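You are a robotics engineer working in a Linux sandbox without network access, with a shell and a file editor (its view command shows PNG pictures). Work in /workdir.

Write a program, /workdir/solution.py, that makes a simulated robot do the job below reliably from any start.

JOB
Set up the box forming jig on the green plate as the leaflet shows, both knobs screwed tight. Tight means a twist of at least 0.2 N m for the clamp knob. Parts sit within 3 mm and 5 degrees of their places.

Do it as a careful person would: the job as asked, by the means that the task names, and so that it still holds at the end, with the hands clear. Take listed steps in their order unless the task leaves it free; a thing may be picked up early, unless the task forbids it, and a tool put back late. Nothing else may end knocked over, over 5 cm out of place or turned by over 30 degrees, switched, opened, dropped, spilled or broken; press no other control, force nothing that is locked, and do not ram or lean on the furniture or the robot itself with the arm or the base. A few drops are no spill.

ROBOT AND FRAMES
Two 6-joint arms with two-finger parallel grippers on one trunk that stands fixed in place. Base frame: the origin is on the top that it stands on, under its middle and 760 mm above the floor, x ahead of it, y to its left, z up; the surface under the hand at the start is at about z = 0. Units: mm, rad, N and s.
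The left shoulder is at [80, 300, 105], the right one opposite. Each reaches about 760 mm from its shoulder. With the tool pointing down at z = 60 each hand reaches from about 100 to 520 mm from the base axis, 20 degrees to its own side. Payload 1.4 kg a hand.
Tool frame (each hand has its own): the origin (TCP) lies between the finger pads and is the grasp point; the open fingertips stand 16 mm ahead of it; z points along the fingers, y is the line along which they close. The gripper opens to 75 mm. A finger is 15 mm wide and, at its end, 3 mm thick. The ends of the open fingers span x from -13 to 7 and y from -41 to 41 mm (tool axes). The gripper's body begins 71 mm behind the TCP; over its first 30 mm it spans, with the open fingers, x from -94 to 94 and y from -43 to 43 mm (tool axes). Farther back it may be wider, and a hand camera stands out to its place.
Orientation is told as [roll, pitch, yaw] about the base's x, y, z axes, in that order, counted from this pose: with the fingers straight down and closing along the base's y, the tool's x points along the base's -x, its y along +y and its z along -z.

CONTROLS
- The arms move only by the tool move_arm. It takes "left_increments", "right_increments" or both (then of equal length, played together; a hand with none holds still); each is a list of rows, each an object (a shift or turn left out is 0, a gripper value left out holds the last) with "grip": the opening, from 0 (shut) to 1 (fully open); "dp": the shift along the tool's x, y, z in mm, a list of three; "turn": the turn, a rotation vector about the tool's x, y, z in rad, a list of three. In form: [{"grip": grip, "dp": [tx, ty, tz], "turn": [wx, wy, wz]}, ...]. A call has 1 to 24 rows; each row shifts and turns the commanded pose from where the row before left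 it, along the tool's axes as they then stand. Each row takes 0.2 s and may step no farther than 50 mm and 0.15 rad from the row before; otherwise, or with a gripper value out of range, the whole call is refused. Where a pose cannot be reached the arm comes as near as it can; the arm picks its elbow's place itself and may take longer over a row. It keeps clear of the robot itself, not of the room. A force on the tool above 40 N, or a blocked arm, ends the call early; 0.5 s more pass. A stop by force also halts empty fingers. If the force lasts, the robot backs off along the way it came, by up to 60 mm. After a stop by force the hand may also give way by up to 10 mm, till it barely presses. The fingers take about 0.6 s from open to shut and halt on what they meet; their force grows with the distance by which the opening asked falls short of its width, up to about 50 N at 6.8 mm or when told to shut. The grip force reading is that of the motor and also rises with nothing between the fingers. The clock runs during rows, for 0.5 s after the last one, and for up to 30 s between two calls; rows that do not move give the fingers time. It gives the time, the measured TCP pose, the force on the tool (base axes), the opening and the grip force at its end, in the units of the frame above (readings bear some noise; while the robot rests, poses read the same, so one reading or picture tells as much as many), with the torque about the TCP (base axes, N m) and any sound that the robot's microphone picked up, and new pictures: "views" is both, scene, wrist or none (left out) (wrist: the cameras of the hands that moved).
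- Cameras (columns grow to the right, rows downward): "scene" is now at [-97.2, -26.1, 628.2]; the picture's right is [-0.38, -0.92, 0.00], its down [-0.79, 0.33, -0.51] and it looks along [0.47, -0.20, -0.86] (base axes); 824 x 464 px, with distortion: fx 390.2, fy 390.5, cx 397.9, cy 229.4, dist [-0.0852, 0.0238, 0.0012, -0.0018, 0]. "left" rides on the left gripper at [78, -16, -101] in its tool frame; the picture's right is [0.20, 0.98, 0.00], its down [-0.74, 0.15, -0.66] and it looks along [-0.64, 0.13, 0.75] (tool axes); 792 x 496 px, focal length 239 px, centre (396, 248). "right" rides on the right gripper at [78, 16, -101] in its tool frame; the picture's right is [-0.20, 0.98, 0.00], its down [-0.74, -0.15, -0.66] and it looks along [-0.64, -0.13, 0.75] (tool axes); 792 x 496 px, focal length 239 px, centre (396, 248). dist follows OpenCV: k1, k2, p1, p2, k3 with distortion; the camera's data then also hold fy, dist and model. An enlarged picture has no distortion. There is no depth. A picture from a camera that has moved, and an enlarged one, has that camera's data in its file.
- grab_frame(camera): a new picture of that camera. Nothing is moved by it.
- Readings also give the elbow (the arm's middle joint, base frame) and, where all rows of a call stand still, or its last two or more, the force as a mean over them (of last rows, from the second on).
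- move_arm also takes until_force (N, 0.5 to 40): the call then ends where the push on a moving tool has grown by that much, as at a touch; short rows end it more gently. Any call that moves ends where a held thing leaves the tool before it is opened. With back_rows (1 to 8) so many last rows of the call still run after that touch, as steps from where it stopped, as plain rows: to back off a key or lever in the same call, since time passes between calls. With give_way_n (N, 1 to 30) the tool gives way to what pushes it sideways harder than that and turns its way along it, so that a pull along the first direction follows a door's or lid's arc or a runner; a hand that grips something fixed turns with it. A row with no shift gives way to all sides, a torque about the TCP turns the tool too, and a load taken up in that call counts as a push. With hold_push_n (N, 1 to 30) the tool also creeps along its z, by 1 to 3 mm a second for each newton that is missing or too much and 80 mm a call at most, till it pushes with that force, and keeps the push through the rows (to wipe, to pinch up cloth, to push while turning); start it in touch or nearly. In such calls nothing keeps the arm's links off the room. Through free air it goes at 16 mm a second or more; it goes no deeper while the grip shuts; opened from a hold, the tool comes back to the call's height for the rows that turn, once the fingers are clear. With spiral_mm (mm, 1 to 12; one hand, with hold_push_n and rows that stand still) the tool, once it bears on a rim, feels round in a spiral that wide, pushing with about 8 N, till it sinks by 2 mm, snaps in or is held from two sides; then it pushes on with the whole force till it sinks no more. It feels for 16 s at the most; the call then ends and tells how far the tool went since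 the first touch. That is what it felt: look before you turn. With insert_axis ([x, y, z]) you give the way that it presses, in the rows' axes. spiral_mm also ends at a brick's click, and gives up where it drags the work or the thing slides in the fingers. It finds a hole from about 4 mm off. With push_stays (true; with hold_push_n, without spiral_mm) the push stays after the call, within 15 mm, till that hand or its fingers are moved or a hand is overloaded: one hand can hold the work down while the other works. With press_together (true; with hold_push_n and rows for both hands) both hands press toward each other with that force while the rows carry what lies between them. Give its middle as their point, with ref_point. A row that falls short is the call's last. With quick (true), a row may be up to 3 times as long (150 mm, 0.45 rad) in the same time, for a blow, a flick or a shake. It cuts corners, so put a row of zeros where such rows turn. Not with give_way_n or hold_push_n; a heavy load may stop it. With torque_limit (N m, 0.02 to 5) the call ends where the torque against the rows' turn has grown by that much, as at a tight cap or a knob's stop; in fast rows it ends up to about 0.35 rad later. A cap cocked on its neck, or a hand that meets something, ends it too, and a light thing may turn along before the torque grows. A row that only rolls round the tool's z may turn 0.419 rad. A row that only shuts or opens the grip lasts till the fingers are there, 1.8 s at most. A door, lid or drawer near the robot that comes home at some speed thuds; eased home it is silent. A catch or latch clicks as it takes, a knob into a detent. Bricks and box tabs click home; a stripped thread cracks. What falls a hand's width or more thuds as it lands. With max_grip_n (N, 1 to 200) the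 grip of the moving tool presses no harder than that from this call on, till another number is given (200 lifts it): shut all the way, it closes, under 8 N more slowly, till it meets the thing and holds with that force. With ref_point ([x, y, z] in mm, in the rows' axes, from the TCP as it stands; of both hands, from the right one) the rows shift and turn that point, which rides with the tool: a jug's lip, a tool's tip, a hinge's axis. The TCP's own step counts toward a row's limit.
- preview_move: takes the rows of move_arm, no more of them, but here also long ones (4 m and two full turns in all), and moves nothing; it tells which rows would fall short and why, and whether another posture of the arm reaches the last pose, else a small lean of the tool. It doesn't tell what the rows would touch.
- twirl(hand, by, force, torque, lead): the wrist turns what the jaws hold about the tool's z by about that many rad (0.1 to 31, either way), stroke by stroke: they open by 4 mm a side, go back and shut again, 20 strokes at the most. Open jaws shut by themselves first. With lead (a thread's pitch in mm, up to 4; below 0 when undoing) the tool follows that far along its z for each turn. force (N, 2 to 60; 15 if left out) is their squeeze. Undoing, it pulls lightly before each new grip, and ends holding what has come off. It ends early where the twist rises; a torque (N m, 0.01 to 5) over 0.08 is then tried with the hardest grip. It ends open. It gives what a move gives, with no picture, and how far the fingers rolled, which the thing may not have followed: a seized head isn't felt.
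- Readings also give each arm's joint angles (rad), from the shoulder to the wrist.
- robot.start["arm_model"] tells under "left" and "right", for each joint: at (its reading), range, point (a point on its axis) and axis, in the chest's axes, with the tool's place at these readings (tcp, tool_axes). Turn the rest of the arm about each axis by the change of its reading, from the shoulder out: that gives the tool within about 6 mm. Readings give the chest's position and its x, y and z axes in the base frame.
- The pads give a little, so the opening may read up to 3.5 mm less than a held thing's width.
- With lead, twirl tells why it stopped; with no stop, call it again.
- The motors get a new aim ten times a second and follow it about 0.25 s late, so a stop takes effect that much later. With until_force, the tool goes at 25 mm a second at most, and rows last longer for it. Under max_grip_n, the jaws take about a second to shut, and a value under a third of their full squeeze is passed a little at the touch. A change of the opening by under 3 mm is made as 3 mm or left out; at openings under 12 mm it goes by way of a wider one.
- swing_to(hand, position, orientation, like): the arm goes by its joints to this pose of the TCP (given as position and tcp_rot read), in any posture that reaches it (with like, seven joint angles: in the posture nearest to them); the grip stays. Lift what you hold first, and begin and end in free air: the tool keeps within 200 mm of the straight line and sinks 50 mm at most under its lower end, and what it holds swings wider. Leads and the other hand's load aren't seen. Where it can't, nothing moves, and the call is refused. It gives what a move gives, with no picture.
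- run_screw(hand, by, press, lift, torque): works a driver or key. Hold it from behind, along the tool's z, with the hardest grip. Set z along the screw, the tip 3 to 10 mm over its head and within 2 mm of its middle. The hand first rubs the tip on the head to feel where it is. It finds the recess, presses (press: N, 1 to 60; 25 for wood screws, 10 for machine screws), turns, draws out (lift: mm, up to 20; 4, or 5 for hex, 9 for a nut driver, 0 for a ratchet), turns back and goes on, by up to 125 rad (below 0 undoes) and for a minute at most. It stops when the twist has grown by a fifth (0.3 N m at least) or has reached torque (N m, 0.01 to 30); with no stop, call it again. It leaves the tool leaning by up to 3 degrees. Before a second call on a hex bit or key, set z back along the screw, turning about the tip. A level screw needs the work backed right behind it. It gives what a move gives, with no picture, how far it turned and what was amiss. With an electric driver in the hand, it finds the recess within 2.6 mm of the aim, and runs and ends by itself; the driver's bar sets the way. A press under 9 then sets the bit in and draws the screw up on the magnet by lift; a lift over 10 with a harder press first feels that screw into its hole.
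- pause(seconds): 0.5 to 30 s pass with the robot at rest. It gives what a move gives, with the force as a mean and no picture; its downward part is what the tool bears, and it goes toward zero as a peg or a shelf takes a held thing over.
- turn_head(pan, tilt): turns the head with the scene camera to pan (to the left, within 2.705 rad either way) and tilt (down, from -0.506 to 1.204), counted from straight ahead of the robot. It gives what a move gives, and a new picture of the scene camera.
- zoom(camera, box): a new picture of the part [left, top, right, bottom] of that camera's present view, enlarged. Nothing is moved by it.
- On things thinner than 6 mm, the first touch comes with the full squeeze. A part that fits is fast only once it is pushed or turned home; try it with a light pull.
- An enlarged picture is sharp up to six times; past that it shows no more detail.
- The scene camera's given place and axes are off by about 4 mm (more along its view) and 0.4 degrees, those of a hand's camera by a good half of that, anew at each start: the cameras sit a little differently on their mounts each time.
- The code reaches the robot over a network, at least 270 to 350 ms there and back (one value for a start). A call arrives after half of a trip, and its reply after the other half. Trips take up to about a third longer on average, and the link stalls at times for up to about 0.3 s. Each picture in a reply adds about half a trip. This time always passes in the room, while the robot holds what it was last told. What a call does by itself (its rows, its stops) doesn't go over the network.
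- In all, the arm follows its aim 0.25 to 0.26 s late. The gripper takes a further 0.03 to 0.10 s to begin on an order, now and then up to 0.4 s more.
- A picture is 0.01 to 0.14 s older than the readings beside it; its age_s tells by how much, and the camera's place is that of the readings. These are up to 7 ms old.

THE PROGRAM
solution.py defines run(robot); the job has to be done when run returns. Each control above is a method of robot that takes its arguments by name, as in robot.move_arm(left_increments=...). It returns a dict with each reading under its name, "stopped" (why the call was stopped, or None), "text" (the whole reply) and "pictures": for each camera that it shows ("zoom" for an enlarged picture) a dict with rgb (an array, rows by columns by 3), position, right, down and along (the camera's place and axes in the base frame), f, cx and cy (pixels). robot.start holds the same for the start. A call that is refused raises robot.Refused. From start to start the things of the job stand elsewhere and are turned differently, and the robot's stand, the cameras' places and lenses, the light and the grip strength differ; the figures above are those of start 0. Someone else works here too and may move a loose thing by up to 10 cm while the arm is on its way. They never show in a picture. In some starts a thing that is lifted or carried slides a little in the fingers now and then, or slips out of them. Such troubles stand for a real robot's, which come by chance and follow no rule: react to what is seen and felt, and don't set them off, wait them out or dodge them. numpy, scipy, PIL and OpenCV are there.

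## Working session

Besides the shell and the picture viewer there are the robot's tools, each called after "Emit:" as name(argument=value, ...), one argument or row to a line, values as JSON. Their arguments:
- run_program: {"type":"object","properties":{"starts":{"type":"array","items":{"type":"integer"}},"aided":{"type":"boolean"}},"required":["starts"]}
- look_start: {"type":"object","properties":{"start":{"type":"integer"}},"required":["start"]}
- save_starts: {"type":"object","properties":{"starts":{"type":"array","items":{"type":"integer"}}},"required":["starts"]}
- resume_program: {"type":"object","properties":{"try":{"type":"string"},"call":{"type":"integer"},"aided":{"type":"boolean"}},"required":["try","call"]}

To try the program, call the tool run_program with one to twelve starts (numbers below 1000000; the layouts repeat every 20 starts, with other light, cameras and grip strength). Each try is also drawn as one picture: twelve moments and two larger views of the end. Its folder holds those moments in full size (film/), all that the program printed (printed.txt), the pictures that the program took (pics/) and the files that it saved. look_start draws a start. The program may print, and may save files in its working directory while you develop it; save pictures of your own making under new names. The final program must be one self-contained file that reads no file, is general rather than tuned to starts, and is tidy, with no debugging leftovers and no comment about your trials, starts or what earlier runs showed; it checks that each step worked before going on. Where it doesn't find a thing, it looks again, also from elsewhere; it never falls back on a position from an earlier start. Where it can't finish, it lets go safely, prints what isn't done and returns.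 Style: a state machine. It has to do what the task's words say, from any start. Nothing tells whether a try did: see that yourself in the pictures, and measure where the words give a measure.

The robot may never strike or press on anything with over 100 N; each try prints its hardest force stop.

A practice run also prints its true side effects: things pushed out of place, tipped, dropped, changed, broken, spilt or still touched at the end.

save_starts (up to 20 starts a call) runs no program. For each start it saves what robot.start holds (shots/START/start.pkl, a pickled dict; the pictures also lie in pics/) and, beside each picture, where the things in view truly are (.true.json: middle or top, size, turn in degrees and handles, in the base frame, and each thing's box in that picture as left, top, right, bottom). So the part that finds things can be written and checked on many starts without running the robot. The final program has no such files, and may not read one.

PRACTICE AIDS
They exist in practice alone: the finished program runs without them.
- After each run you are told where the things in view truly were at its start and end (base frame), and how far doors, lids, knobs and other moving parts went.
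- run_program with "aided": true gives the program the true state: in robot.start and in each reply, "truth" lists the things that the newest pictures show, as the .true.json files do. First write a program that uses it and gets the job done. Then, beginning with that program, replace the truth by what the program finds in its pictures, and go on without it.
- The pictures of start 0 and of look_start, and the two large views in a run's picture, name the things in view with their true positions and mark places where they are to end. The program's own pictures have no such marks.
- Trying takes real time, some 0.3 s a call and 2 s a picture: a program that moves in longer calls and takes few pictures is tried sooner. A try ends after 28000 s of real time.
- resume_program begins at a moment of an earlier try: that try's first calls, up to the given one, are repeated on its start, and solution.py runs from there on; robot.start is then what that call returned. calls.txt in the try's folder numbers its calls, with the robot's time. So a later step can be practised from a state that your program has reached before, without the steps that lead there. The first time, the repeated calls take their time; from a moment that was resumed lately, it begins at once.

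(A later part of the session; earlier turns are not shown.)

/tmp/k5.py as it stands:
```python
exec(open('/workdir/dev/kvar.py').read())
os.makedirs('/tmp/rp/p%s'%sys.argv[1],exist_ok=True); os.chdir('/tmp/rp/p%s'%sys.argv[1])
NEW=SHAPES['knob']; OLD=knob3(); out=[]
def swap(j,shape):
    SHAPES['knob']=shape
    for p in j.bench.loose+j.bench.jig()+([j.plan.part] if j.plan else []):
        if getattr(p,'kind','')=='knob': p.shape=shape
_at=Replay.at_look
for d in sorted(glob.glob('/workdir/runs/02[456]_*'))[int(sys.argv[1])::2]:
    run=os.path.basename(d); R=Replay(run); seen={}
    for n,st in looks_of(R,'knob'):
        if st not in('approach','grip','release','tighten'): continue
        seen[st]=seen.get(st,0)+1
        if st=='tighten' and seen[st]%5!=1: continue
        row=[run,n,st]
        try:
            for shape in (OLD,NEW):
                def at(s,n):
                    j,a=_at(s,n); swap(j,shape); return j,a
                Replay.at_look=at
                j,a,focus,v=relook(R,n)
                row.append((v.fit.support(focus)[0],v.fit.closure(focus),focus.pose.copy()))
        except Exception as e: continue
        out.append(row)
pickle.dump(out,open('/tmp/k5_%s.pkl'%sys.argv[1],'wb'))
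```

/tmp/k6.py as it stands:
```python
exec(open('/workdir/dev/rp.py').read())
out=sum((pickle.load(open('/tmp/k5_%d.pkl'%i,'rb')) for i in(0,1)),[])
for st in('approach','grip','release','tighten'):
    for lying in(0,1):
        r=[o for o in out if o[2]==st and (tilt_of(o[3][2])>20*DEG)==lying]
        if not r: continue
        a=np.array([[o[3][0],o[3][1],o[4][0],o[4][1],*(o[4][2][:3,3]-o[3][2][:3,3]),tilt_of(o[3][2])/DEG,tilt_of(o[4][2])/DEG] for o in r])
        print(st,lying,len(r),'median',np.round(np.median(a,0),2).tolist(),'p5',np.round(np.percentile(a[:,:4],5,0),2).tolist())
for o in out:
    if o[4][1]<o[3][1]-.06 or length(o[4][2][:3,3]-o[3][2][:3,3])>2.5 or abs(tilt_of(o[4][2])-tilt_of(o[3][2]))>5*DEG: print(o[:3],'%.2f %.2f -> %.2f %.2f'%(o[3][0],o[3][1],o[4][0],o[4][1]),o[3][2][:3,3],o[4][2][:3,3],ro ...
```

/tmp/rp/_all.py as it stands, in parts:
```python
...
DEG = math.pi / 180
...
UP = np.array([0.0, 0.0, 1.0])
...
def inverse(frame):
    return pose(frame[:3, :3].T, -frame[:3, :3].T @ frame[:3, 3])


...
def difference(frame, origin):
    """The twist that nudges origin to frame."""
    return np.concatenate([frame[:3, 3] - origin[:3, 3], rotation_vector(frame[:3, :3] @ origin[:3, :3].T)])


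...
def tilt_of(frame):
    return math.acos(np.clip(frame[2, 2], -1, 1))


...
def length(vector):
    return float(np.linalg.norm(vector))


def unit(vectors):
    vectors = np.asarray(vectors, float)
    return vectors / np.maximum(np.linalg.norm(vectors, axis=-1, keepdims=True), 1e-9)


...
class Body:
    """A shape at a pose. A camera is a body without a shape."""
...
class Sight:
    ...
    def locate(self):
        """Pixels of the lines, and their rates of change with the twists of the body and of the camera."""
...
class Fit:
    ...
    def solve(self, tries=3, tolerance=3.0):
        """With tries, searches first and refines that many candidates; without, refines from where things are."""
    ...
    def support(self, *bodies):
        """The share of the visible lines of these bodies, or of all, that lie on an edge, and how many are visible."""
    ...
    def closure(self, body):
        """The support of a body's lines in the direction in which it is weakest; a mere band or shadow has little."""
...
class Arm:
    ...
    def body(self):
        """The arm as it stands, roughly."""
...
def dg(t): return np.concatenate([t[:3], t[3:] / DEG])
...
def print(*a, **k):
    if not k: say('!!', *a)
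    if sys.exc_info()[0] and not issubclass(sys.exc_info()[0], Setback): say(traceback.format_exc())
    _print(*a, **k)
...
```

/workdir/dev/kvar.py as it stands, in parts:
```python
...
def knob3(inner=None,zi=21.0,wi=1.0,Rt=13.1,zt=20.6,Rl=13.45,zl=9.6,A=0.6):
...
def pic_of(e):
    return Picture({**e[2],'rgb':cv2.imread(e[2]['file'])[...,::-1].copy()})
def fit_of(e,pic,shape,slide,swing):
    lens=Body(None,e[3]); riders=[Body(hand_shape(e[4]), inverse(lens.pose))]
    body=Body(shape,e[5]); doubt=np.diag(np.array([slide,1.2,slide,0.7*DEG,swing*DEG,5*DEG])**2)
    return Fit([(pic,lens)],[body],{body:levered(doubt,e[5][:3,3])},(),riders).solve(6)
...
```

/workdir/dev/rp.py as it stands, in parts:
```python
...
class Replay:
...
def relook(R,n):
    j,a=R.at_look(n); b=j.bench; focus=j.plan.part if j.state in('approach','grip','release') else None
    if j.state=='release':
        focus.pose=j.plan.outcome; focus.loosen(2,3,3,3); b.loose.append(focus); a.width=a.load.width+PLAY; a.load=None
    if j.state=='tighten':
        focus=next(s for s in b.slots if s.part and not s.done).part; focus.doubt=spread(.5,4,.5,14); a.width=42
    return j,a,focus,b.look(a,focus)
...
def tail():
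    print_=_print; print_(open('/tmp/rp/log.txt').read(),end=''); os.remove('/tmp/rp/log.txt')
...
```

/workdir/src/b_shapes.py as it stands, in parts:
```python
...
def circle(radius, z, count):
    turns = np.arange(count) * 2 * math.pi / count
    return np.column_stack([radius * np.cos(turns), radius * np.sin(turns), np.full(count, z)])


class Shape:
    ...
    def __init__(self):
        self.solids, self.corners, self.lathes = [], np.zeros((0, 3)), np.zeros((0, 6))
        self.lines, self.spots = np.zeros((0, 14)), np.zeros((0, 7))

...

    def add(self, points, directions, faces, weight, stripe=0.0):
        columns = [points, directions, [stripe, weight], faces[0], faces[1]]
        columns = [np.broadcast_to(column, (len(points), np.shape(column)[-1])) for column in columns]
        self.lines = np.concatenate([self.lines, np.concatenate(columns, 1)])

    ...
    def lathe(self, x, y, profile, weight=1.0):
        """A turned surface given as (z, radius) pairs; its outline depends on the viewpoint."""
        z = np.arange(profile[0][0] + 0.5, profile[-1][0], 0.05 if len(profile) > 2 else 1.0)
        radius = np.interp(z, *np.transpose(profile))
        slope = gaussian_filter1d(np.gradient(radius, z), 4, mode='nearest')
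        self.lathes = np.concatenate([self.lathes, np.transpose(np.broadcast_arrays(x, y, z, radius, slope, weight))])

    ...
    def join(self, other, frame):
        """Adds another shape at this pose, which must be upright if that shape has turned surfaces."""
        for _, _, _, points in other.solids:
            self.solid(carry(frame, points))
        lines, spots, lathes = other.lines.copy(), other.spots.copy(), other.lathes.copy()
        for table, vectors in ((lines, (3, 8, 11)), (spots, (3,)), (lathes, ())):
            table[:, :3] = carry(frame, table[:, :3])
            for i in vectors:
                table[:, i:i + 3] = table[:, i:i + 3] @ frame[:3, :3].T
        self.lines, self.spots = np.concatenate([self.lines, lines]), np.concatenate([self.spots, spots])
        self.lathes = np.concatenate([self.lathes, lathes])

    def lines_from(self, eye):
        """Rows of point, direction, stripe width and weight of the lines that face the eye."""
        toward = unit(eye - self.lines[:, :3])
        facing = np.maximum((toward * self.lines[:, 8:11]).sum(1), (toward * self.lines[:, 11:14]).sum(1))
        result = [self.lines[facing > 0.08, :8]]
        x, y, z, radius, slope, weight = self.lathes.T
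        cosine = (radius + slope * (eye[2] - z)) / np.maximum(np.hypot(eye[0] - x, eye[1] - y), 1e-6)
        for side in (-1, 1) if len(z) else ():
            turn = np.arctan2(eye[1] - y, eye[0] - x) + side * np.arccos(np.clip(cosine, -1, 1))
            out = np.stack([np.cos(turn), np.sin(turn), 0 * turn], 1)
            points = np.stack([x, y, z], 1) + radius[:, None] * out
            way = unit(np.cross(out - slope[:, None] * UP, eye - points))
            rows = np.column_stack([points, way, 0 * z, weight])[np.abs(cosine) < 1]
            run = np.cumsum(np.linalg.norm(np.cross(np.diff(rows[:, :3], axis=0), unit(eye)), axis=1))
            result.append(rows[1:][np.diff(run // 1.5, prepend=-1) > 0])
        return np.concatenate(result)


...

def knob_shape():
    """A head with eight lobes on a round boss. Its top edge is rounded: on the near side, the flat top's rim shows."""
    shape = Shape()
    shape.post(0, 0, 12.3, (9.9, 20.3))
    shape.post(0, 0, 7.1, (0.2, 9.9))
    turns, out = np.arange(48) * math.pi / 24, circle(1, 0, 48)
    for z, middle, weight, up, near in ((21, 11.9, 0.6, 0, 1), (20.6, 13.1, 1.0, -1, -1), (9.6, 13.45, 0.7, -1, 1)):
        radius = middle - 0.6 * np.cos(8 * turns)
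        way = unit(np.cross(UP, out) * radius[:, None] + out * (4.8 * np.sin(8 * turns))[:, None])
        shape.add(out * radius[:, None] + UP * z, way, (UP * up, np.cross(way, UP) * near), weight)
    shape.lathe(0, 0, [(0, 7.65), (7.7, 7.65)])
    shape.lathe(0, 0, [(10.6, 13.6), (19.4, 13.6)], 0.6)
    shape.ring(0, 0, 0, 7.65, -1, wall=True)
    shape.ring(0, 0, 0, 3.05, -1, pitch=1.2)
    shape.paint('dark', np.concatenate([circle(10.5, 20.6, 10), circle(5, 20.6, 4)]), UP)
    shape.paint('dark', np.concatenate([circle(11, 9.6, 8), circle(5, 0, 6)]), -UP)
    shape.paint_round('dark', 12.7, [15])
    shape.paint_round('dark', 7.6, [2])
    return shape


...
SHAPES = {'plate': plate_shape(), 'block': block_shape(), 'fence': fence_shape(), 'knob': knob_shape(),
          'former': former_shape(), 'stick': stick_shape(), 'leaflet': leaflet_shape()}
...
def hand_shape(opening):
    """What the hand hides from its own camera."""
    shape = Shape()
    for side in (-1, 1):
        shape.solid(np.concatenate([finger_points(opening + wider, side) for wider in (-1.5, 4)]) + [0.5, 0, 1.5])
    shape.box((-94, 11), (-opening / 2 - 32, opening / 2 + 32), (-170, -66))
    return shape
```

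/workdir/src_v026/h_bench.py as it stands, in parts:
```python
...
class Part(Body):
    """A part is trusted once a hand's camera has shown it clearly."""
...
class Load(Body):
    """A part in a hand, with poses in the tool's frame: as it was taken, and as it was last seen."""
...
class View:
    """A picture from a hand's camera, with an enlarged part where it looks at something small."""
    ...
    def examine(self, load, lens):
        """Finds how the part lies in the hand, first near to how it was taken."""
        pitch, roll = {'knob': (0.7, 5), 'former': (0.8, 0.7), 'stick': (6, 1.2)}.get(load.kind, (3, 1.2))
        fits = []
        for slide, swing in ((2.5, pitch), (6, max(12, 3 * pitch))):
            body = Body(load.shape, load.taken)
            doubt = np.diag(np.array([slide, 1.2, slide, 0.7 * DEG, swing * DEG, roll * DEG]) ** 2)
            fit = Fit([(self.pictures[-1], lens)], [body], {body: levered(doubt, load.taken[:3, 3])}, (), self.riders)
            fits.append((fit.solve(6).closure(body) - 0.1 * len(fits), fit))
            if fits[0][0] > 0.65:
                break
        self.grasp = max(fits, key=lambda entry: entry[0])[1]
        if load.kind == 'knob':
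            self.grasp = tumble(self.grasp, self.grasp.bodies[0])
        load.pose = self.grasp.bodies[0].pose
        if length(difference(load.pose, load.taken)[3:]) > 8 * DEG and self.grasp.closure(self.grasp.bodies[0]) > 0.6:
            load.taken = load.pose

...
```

```bash
cd /workdir; python3 - <<'E'
p='/workdir/src/b_shapes.py'; s=open(p).read()
def rep(a,b):
    global s
    assert s.count(a)==1,a
    s=s.replace(a,b)
rep("np.zeros((0, 14))","np.zeros((0, 17))")
rep('''    def add(self, points, directions, faces, weight, stripe=0.0):
        columns = [points, directions, [stripe, weight], faces[0], faces[1]]
''','''    def add(self, points, directions, faces, weight, stripe=0.0, ground=(0, 0, 0)):
        """Lines that show where one of their two faces is turned to the eye, and their ground not away from it."""
        columns = [points, directions, [stripe, weight], faces[0], faces[1], ground]
''')
rep("(lines, (3, 8, 11))","(lines, (3, 8, 11, 14))")
rep('''        facing = np.maximum((toward * self.lines[:, 8:11]).sum(1), (toward * self.lines[:, 11:14]).sum(1))
        result = [self.lines[facing > 0.08, :8]]
''','''        first, second, ground = np.einsum('nij,nj->in', self.lines[:, 8:].reshape(-1, 3, 3), toward)
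        result = [self.lines[(np.maximum(first, second) > 0.08) & (ground >= 0), :8]]
''')
old=s[s.index('    turns, out = np.arange(48)'):s.index('    shape.lathe(0, 0, [(0, 7.65)')]
rep(old,'''    points, ways, sides = lobes(11.9, 21.0)
    shape.add(points, ways, (sides, sides), 0.6, ground=UP)
    points, ways, sides = lobes(13.1, 20.6)
    shape.add(points, ways, (-UP, -sides), 1.0)
    points, ways, sides = lobes(13.45, 9.6)
    shape.add(points, ways, (-UP, sides), 0.7)
''')
rep('''def knob_shape():
    """A head with eight lobes on a round boss. Its top''','''def lobes(middle, z):
    """Points, directions and outward normals of a ring with eight lobes."""
    turns, out = np.arange(48) * math.pi / 24, circle(1, 0, 48)
    radius = middle - 0.6 * np.cos(8 * turns[:, None])
    ways = unit(np.cross(UP, out) * radius + out * 4.8 * np.sin(8 * turns[:, None]))
    return out * radius + UP * z, ways, np.cross(ways, UP)


def knob_shape():
    """A lobed head on a round boss. Its top''')
open(p,'w').write(s)
E
grep -n 'lines\[' src/*.py | grep -v c_fit; grep -n 'SHAPES' dev/dev.py
export OMP_NUM_THREADS=1 OPENBLAS_NUM_THREADS=1; (python3 /tmp/k5.py 0 & sleep 2; python3 /tmp/k5.py 1; wait); python3 /tmp/k6.py
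```

```text
src/b_shapes.py:91:        return np.concatenate([self.corners, self.lines[::3, :3]])
src/b_shapes.py:114:        toward = unit(eye - self.lines[:, :3])
src/b_shapes.py:115:        first, second, ground = np.einsum('nij,nj->in', self.lines[:, 8:].reshape(-1, 3, 3), toward)
src/b_shapes.py:116:        result = [self.lines[(np.maximum(first, second) > 0.08) & (ground >= 0), :8]]
src/f_find.py:106:        lines = shape.lines[::len(shape.lines) // 110 + 1]
src/f_find.py:109:        points = lines[:, :3] @ turn + local[:, None, :3, 3]
src/f_find.py:110:        facing = np.minimum(*(((lines[:, i:i + 3] @ turn) * points).sum(2) for i in (8, 11))) < 0
src/f_find.py:111:        way = self.picture.project(points + lines[:, 3:6] @ turn) - self.picture.project(points)
src/f_find.py:114:        weight = facing * lines[:, 7]
26:            for k, v in SHAPES.items():
31:        return {'robot': lambda: s.R, 'class': lambda: globals()[p[1]], 'shape': lambda: SHAPES[p[1]], 'none': lambda: None}[p[0]]()
approach 0 62 median [0.77, 0.74, 0.78, 0.76, -0.36, -0.05, 0.9, 0.0, 0.0] p5 [0.72, 0.67, 0.74, 0.68]
approach 1 16 median [0.69, 0.64, 0.69, 0.63, 0.06, 0.02, 0.19, 90.0, 90.0] p5 [0.41, 0.22, 0.5, 0.21]
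grip 0 54 median [0.73, 0.71, 0.74, 0.72, -0.1, 0.04, 0.13, 0.0, 0.0] p5 [0.68, 0.65, 0.7, 0.67]
grip 1 6 median [0.74, 0.72, 0.7, 0.67, 0.11, -0.01, -0.05, 90.0, 90.0] p5 [0.69, 0.61, 0.63, 0.55]
release 0 52 median [0.75, 0.72, 0.77, 0.74, -0.23, -0.01, 0.54, 0.0, 0.0] p5 [0.72, 0.66, 0.74, 0.7]
release 1 2 median [0.72, 0.67, 0.69, 0.63, -0.09, 0.1, 0.31, 90.0, 90.0] p5 [0.71, 0.65, 0.69, 0.63]
tighten 0 45 median [0.69, 0.66, 0.72, 0.69, -0.01, 0.26, -0.41, 0.0, 0.0] p5 [0.65, 0.61, 0.68, 0.66]
['024_start104', 385, 'approach'] 0.73 0.68 -> 0.68 0.62 [ 254.2 -159.7   23.9] [ 254.2 -159.5   24.4] 116 117
['024_start104', 491, 'approach'] 0.51 0.16 -> 0.53 0.20 [381.9 287.3  28.6] [381.8 286.9  27.7] 90 80
['024_start104', 514, 'approach'] 0.66 0.60 -> 0.72 0.70 [223.6 -73.7  18.9] [223.4 -75.3  22.2] 90 90
['024_start104', 558, 'approach'] 0.57 0.47 -> 0.64 0.54 [225.  -76.   18.8] [236.9 -98.3  27.2] 77 110
['024_start104', 591, 'approach'] 0.46 0.38 -> 0.52 0.44 [179.8 242.    6.8] [169.8 250.9  17.3] 30 82
['024_start104', 624, 'approach'] 0.52 0.38 -> 0.51 0.28 [217.6 285.5  22.2] [227.3 284.9  24.2] 90 90
['025_start122', 372, 'release'] 0.73 0.69 -> 0.69 0.63 [ 292.7 -200.    23.7] [ 292.7 -200.    23.7] 90 90
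['025_start137', 394, 'approach'] 0.79 0.76 -> 0.69 0.65 [289.7  -6.4  23.1] [290.   -6.   23.1] 90 90
['025_start137', 398, 'grip'] 0.79 0.75 -> 0.61 0.54 [289.4  -6.7  22.6] [290.   -6.6  22.4] 90 90
['025_start137', 418, 'release'] 0.80 0.79 -> 0.77 0.74 [287.7  -0.4  12.7] [287.8  -1.1  10.1] 0 0
['026_start129', 204, 'approach'] 0.42 0.33 -> 0.46 0.36 [ 200.1 -310.8   16.4] [ 238.6 -286.3    5.1] 27 25
```

```bash
cd /workdir; cat > /tmp/m.py <<'E'
exec(open('/workdir/dev/kvar.py').read())
NEW=SHAPES['knob']; OLD=knob3(); ims=[]
for shape in (OLD,NEW):
  for run,n in (('025_start137',398),('025_start137',394),('025_start122',372),('024_start104',385),('025_start137',418)):
    R=Replay(run); SHAPES['knob']=shape
    j,a,focus,v=relook(R,n); pic=v.pictures[-1]
    ss=[s for s in v.fit.sights if s.body is focus and s.picture is pic]
    c=np.clip(ss[0].locate()[0].mean(0).astype(int),150,pic.size-150)
    im=(255*(pic.rgb[...,::-1]/255.)**0.55).astype(np.uint8).copy()
    for s in ss:
        for p,u in zip(s.locate()[0],s.sure): cv2.circle(im,tuple((p*16).round().astype(int)),20,(0,255,0) if u>.5 else (0,0,255),-1,cv2.LINE_AA,4)
    im=im[c[1]-150:c[1]+150,c[0]-150:c[0]+150].copy(); cv2.putText(im,'%d %.2f'%(n,v.fit.closure(focus)),(3,14),0,.5,(0,255,255),1); ims.append(im)
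cv2.imwrite('/tmp/m.png',np.vstack([np.hstack(ims[:5]),np.hstack(ims[5:])]))
E
python3 /tmp/m.py
```

```text
(no output)
```

View /tmp/m.png

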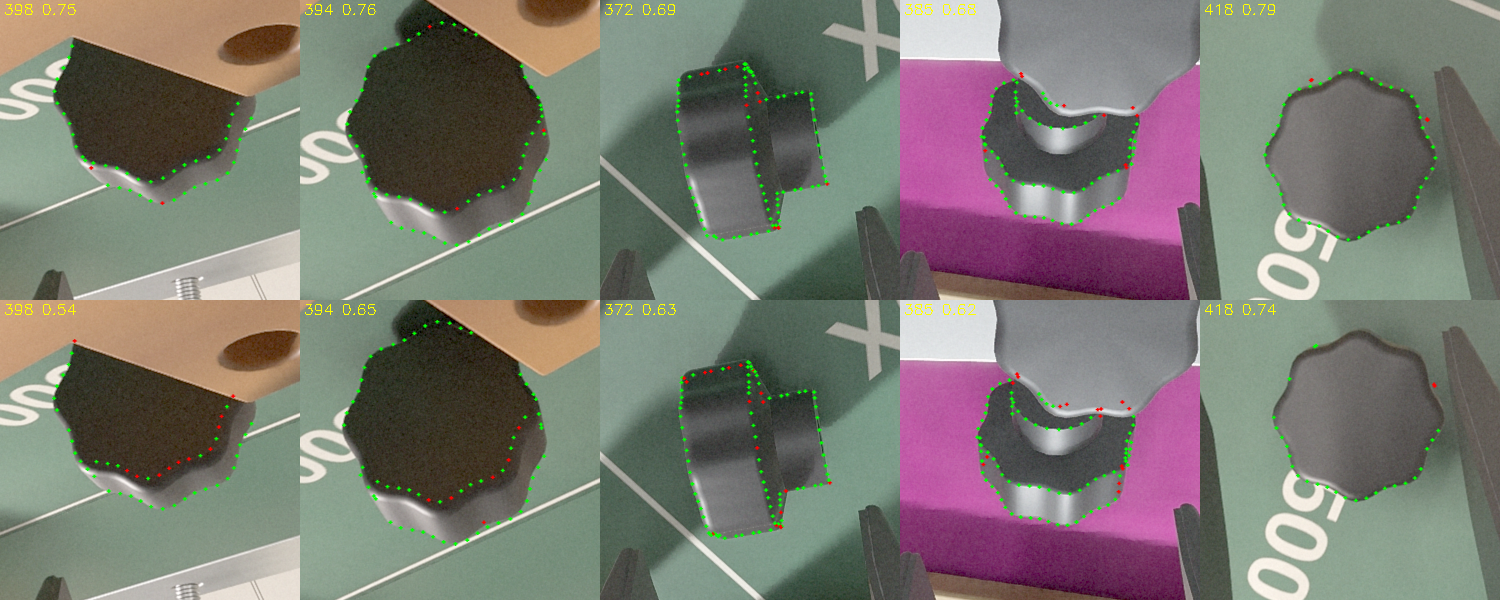

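```bash
cd /workdir; cp src_v026/b_shapes.py src/b_shapes.py; python3 - <<'E'
p='/workdir/src/h_bench.py'; s=open(p).read()
def rep(a,b):
    global s
    assert s.count(a)==1,a
    s=s.replace(a,b)
rep('''        """Finds how the part lies in the hand, first near to how it was taken."""''','''        """Finds how the part lies in the hand, first near to how it was taken.

        A knob's rounded edge can mimic a slight swing, so such a fit has to be much the better one.
        """''')
rep('''            fits.append((fit.solve(6).closure(body) - 0.1 * len(fits), fit))
''','''            closure = fit.solve(6).closure(body)
            slight = load.kind == 'knob' and tilt_of(inverse(load.taken) @ body.pose) < 10 * DEG
            fits.append((closure - (0.25 if slight else 0.1) * len(fits), fit))
''')
open(p,'w').write(s)
E
cat > /tmp/k7.py <<'E'
exec(open('/workdir/dev/kvar.py').read())
rows=[]
for e in S:
    pic=pic_of(e); v=View.__new__(View); v.pictures=[pic]; lens=Body(None,e[3]); v.riders=[Body(hand_shape(e[4]), inverse(e[3]))]
    load=Load(Part('knob',np.eye(4)),e[5],26)
    View.examine(v,load,lens); d=difference(load.pose,e[5]); rows.append([v.grasp.support()[0],*d[:3],*d[3:]/DEG])
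    if abs(d[4])>2*DEG or length(d[:3])>3.5 or rows[-1][0]<.55: print(e[0],e[1],np.round(rows[-1],2).tolist())
print(np.round(np.median(rows,0),2),len(rows))
E
time python3 /tmp/k7.py
```

```text
024_start104 395 [0.82, 9.69, 1.53, -15.25, 103.58, 78.77, 67.03]
024_start104 400 [0.77, 9.62, 1.47, -15.16, 103.68, 78.81, 66.86]
024_start111 261 [0.81, -14.09, -4.85, -6.06, 25.35, -47.58, -3.01]
024_start111 267 [0.82, -14.21, -4.76, -5.79, 42.13, -35.35, -44.87]
[ 0.7 -0.   0.2  0.7 -0.1  0.4 -0.1] 134
real	2m18.745s
user	4m32.408s
sys	0m0.558s
```

```bash
cd /workdir; cat > /tmp/k7.py <<'E'
exec(open('/workdir/dev/kvar.py').read())
for e in S:
    if e[0]=='026_start121' and e[1]==480:
        pic=pic_of(e)
        for sl,sw in((2.5,.7),(6,12)):
            f=fit_of(e,pic,SHAPES['knob'],sl,sw); b=f.bodies[0]; print(f.closure(b),dg(difference(b.pose,e[5])),tilt_of(inverse(e[5])@b.pose)/DEG)
        v=View.__new__(View); v.pictures=[pic]; lens=Body(None,e[3]); v.riders=[Body(hand_shape(e[4]), inverse(e[3]))]
        load=Load(Part('knob',np.eye(4)),e[5],26); View.examine(v,load,lens); print(dg(difference(load.pose,e[5])), e[4])
R=Replay('026_start121'); j,a,f,v=relook(R,480); tail()
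E
time python3 /tmp/k7.py
```

```text
0.5464972422032283 [ 2.2  0.6  0.1  0.2  0.4 -0.2] 0.42088023561583354
0.6379174599721048 [ 3.5  0.4  0.2 -0.1 12.6  0.9] 12.555104363233736
[ 2.2  0.6  0.1  0.2  0.4 -0.2] 26.5
  v480 3.7s plate 0.82/252 C [ 0.5  0.5  0.1 -0.1  0.  -0.2] held 0.59/63 slip [ 2.   0.7  0.1  0.2  0.4 -0.2] off [ 1.2 -1.8 11.  -0.4 -0.3  0.9] 
real	0m4.073s
user	0m7.478s
sys	0m0.052s
```

```bash
cd /workdir; ./build.sh final; sed -n 1,118p solution.py; sed -n 130,295p src/b_shapes.py
```

```text
"""Sets up the box forming jig: corner blocks, side fences, clamp knobs, former block, creasing stick.

Every part is found by fitting its model to the pictures. The hand cameras tell where a hand truly is
and how it holds a part. A state machine takes the parts in the leaflet's order and checks each step.
Units are mm, rad, N and s; a pose is a 4 x 4 matrix.
"""
import functools
import itertools
import math

import cv2
import numpy as np
from scipy.linalg import block_diag, eigh
from scipy.ndimage import gaussian_filter1d
from scipy.spatial import ConvexHull
from scipy.spatial.transform import Rotation

DEG = math.pi / 180
DOWN = np.diag([-1.0, 1.0, -1.0])
UP = np.array([0.0, 0.0, 1.0])
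HANDS = ('left', 'right')


# ---------------------------------------------------------------- poses

def rotation(vector):
    return cv2.Rodrigues(np.asarray(vector, float))[0]


def rotation_vector(matrix):
    return Rotation.from_matrix(matrix).as_rotvec()


def upright(matrix):
    """The rotation nearest to a matrix of rounded numbers."""
    left, _, right = np.linalg.svd(np.asarray(matrix, float))
    return left @ right


def pose(matrix=None, place=(0, 0, 0)):
    result = np.eye(4)
    if matrix is not None:
        result[:3, :3] = matrix
    result[:3, 3] = place
    return result


def flat(x, y, z=0.0, yaw=0.0):
    return pose(rotation([0, 0, yaw]), [x, y, z])


def hand_down(x, y, z, yaw=0.0):
    return flat(x, y, z, yaw) @ pose(DOWN)


def inverse(frame):
    return pose(frame[:3, :3].T, -frame[:3, :3].T @ frame[:3, 3])


def carry(frame, points):
    return np.asarray(points, float) @ frame[:3, :3].T + frame[:3, 3]


def nudged(frame, twist):
    """The pose shifted by twist[:3] and turned about its own origin by twist[3:], in the outer axes."""
    return pose(rotation(twist[3:]) @ frame[:3, :3], frame[:3, 3] + twist[:3])


def raised(frame, height):
    return pose(frame[:3, :3], frame[:3, 3] + UP * height)


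def swivelled(frame, angle):
    return nudged(frame, np.array([0, 0, 0, 0, 0, angle]))


def difference(frame, origin):
    """The twist that nudges origin to frame."""
    return np.concatenate([frame[:3, 3] - origin[:3, 3], rotation_vector(frame[:3, :3] @ origin[:3, :3].T)])


def between(start, end, share):
    return nudged(start, difference(end, start) * share)


def yaw_of(frame):
    return math.atan2(frame[1, 0], frame[0, 0])


def tilt_of(frame):
    return math.acos(np.clip(frame[2, 2], -1, 1))


def wrap(angle, period=2 * math.pi):
    return (angle + period / 2) % period - period / 2


def length(vector):
    return float(np.linalg.norm(vector))


def unit(vectors):
    vectors = np.asarray(vectors, float)
    return vectors / np.maximum(np.linalg.norm(vectors, axis=-1, keepdims=True), 1e-9)


def spread(xy, z, tilt, yaw):
    """Covariance of a twist from deviations in mm and degrees."""
    return np.diag(np.array([xy, xy, z, tilt * DEG, tilt * DEG, yaw * DEG]) ** 2)


def levered(doubt, lever):
    """The covariance of the same twist, told for a point at the end of this lever."""
    mapping = np.eye(6)
    mapping[:3, 3:] = np.cross(lever, np.eye(3))
    return mapping @ doubt @ mapping.T


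    return [(-x, -y), (x, -y), (x, y), (-x, y)]


BOARD_TOP, PLATE_TOP, BLOCK_TOP, FENCE_TOP = 8.0, 8.0, 30.0, 24.0
PINS = [(a * x, b * y) for x, y in ((75, 65), (100, 40), (40, 71)) for a in (-1, 1) for b in (-1, 1)]
STUDS = [(0, -71), (0, 71)]
SOCKET = (123.6, 0)
PIN_TOP, STUD_TOP, SOCKET_TOP = 22.6, 38.5, 32.6


def plate_shape():
    shape = Shape()
    shape.box((-137, 137), (-90, 90), (0, PLATE_TOP - 0.5))
    shape.prism(rectangle(136.8, 89.7), 0, PLATE_TOP - 0.7, (0.5, 0, 0), pitch=6)
    marks = [(x, y, PLATE_TOP) for x, y in rectangle(88.7, 53.7)]
    for start, end in zip(marks, marks[1:] + marks[:1]):
        shape.line(start, end, (UP, UP), 1.5, stripe=1.5)
    shape.post(*SOCKET, 12, (PLATE_TOP, SOCKET_TOP - 0.3))
    shape.ring(*SOCKET, SOCKET_TOP, 12.05, wall=True)
    shape.ring(*SOCKET, SOCKET_TOP, 8.6)
    for places, top in ((PINS, PIN_TOP), (STUDS, STUD_TOP)):
        for x, y in places:
            shape.ring(x, y, top, 1.95)
            shape.lathe(x, y, [(PLATE_TOP + 2, 2.85), (top - 5, 2.85)], 0.5)
            shape.post(x, y, 2.6, (PLATE_TOP, top - 0.5))
    shape.paint('green', lattice([-130, -115, 115, 130], [-82, -55, -28, 28, 55, 82], [PLATE_TOP]), UP)
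    shape.paint('green', lattice([-60, 0, 60], [-30, 30], [PLATE_TOP]), UP)
    shape.paint('yellow', circle(10.3, SOCKET_TOP, 10) + [*SOCKET, 0], UP)
    return shape


def block_shape():
    shape = Shape()
    shape.box((-21.7, 21.7), (4.3, 21.7), (0, BLOCK_TOP - 0.3))
    shape.box((4.3, 21.7), (-21.7, 21.7), (0, BLOCK_TOP - 0.3))
    outer, inner = 21.76, 4.2
    outline = [(outer, -outer), (outer, outer), (-outer, outer), (-outer, inner), (inner, inner), (inner, -outer)]
    shape.prism(outline, 0, BLOCK_TOP, (1, 0.7, 0.5), pitch=2.5)
    for x, y in ((-12, 13), (13, -12)):
        shape.ring(x, y, BLOCK_TOP, 3.75)
        shape.ring(x, y, 0, 3.75, -1)
    for swap in ([0, 1, 2], [1, 0, 2]):
        for z, facing in ((0, -1), (BLOCK_TOP, 1)):
            shape.paint('orange', lattice([-19, -4, 6, 18], [7, 19], [z])[:, swap], UP * facing)
            shape.paint('hole', np.array([[-12, 13, z]] * 2)[:, swap], UP * facing)
        for points, normal in ((lattice([-18, 0, 18], [22], [5, 25]), [0, 1, 0]),
                               (lattice([-18, -4], [4], [5, 25]), [0, -1, 0]),
                               (lattice([-22], [13], [5, 25]), [-1, 0, 0])):
            shape.paint('orange', points[:, swap], np.array(normal)[swap])
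    return shape


def fence_shape():
    shape = Shape()
    shape.box((-57.7, 57.7), (-14.7, 14.7), (0, FENCE_TOP - 0.3))
    shape.prism(rectangle(57.9, 14.82), 0, FENCE_TOP - 0.2, (1, 0.5, 0.3))
    for x in (-40, 0, 40):
        shape.ring(x, 0, FENCE_TOP, 3.73)
        shape.paint('hole', [(x, 0, FENCE_TOP)] * 3, UP)
    shape.paint('bright', lattice([-53, -30, -10, 10, 30, 53], [-10, 10], [FENCE_TOP]), UP)
    for side in (-1, 1):
        shape.paint('bright', lattice([-50, 0, 50], [15 * side], [12]), [0, side, 0])
    return shape


def knob_shape():
    """A head with eight lobes on a round boss."""
    shape = Shape()
    shape.post(0, 0, 12.3, (9.9, 20.3))
    shape.post(0, 0, 7.1, (0.2, 9.9))
    turns, out = np.arange(48) * math.pi / 24, circle(1, 0, 48)
    for z, facing, middle, weight in ((20.6, 1, 13.1, 1.0), (9.6, -1, 13.45, 0.7)):
        radius = middle - 0.6 * np.cos(8 * turns)
        way = unit(np.cross(UP, out) * radius[:, None] + out * (4.8 * np.sin(8 * turns))[:, None])
        shape.add(out * radius[:, None] + UP * z, way, (UP * facing, np.cross(way, UP)), weight)
    shape.lathe(0, 0, [(0, 7.65), (7.7, 7.65)])
    shape.lathe(0, 0, [(10.6, 13.6), (19.4, 13.6)], 0.6)
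    shape.ring(0, 0, 0, 7.65, -1, wall=True)
    shape.ring(0, 0, 0, 3.05, -1, pitch=1.2)
    shape.paint('dark', np.concatenate([circle(10.5, 20.6, 10), circle(5, 20.6, 4)]), UP)
    shape.paint('dark', np.concatenate([circle(11, 9.6, 8), circle(5, 0, 6)]), -UP)
    shape.paint_round('dark', 12.7, [15])
    shape.paint_round('dark', 7.6, [2])
    return shape


def former_shape():
    shape = Shape()
    shape.box((-88.4, 88.4), (-53.4, 53.4), (0, 17.7))
    shape.prism(rectangle(88.65, 53.65), 0, 18.0, (1, 0.5, 0.5), pitch=4)
    shape.box((-37, 37), (-9.4, 9.4), (18, 49))
    shape.prism(rectangle(37.4, 9.8), 18.2, 49.4, (0.3, 0.2, 0.5), pitch=4)
    shape.paint('blue', lattice([-82, -60, 60, 82], [-47, -16, 16, 47], [18]), UP)
    shape.paint('red', lattice(np.linspace(-32, 32, 5), [-4, 4], [50]), UP)
    return shape


def stick_shape():
    """Where it stands upright, its tip is sunk in a cup or in the socket."""
    shape = Shape()
    shape.sunk = 12.0
    shape.solid([*circle(4.6, 0.3, 12), *circle(7.6, 6, 12), *circle(7.6, 78, 12)])
    shape.solid([*circle(10, 78, 12), *circle(10, 94, 12), *circle(5, 100, 12)])
    dome = [(94 + 7.7 * math.sin(turn), 10.5 * math.cos(turn)) for turn in np.linspace(0, math.pi / 2, 30)]
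    shape.lathe(0, 0, [(0, 5), (6, 8), (70, 8), (78, 10.5), *dome])
    out = circle(1, 0, 32)
    shape.add(5 * out, np.cross(UP, out), (-UP, unit(2 * out - 0.8 * UP)), 2.0)
    shape.paint_round('yellow', 5.5, [10, 28, 40, 52, 64])
    shape.paint_round('yellow', 8, [80, 97])
    return shape


def leaflet_shape():
    """A sheet with eight panels that leans back, away from its lower edge."""
    sheet, shape, leaning = Shape(), Shape(), pose(rotation([0, -60 * DEG, 0])) @ flat(151, 0)
    sheet.prism(rectangle(151, 210.6), -1, 0, (1, 0, 0), pitch=8)
    for x in (118.5, -12.5, -144):
        sheet.line((x, -201.5, 0), (x, 201.5, 0), (UP, UP), 0.5, pitch=12)
    for y in np.linspace(-201.5, 201.5, 5):
        sheet.line((-144, y, 0), (118.5, y, 0), (UP, UP), 0.5, pitch=12)
    sheet.paint('paper', lattice([-132, -30, -2, 85], [-186, -135, -85, -34, 16, 67, 117, 168, 205], [0]), UP)
    sheet.paint('green', lattice([34, 44], [130, 140, 150, 160, 170], [0]), UP)
    shape.join(sheet, leaning)
    shape.solid([*carry(leaning, lattice([-151, 151], [-213, 213], [-0.5])), *lattice([190], [-213, 213], [0])])
    return shape


SHAPES = {'plate': plate_shape(), 'block': block_shape(), 'fence': fence_shape(), 'knob': knob_shape(),
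          'former': former_shape(), 'stick': stick_shape(), 'leaflet': leaflet_shape()}


def stand_shape(feet):
    """The head's pole and the feet of the arms."""
    shape = Shape()
    shape.post(0, 0, 55, (0, 25))
    shape.solid([*circle(30, 0, 12), *circle(30, 300, 12) - [100, 0, 0]])
    for x, y, _ in feet:
        shape.box((x - 38, x + 38), (y - 102, y + 102), (0, 12))
        shape.post(x, y, 46, (0, 130))
    return shape


def finger_points(opening, side):
    z = np.array([16, 12, 8, 4, 0, -5, -11, -18, -26, -35, -45, -55, -66])
    back, thick = np.interp(-z, [-16, 43, 66], [-7, -49, -70]), np.interp(-z, [-16, 11, 55], [3, 9, 27])
    return np.concatenate([np.column_stack([7 + share * (back - 7), side * (opening / 2 + outer * thick), z])
                           for share in np.linspace(0, 1, 5) for outer in (0, 1)])


def hand_points(opening):
    """Points all over the fingers, the gripper's body, its camera and the wrist, in the tool's frame."""
    wide = max(45, opening / 2 + 29)
    rings = [circle(radius, z, 16) - [44, 0, 0] for radius, z in ((50, -100), (70, -145), (70, -200))]
    return np.concatenate([finger_points(opening, -1), finger_points(opening, 1), *rings,
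                           lattice(np.linspace(-94, 10, 9), np.linspace(-wide, wide, 9), [-67]),
                           lattice([-94], np.linspace(-wide, wide, 7), [-77, -87, -97]),
                           lattice(np.linspace(20, 102, 6), np.linspace(-32, 32, 5), [-90])])


def hand_shape(opening):
    """What the hand hides from its own camera."""
    shape = Shape()
    for side in (-1, 1):
        shape.solid(np.concatenate([finger_points(opening + wider, side) for wider in (-1.5, 4)]) + [0.5, 0, 1.5])
    shape.box((-94, 11), (-opening / 2 - 32, opening / 2 + 32), (-170, -66))
    return shape
```

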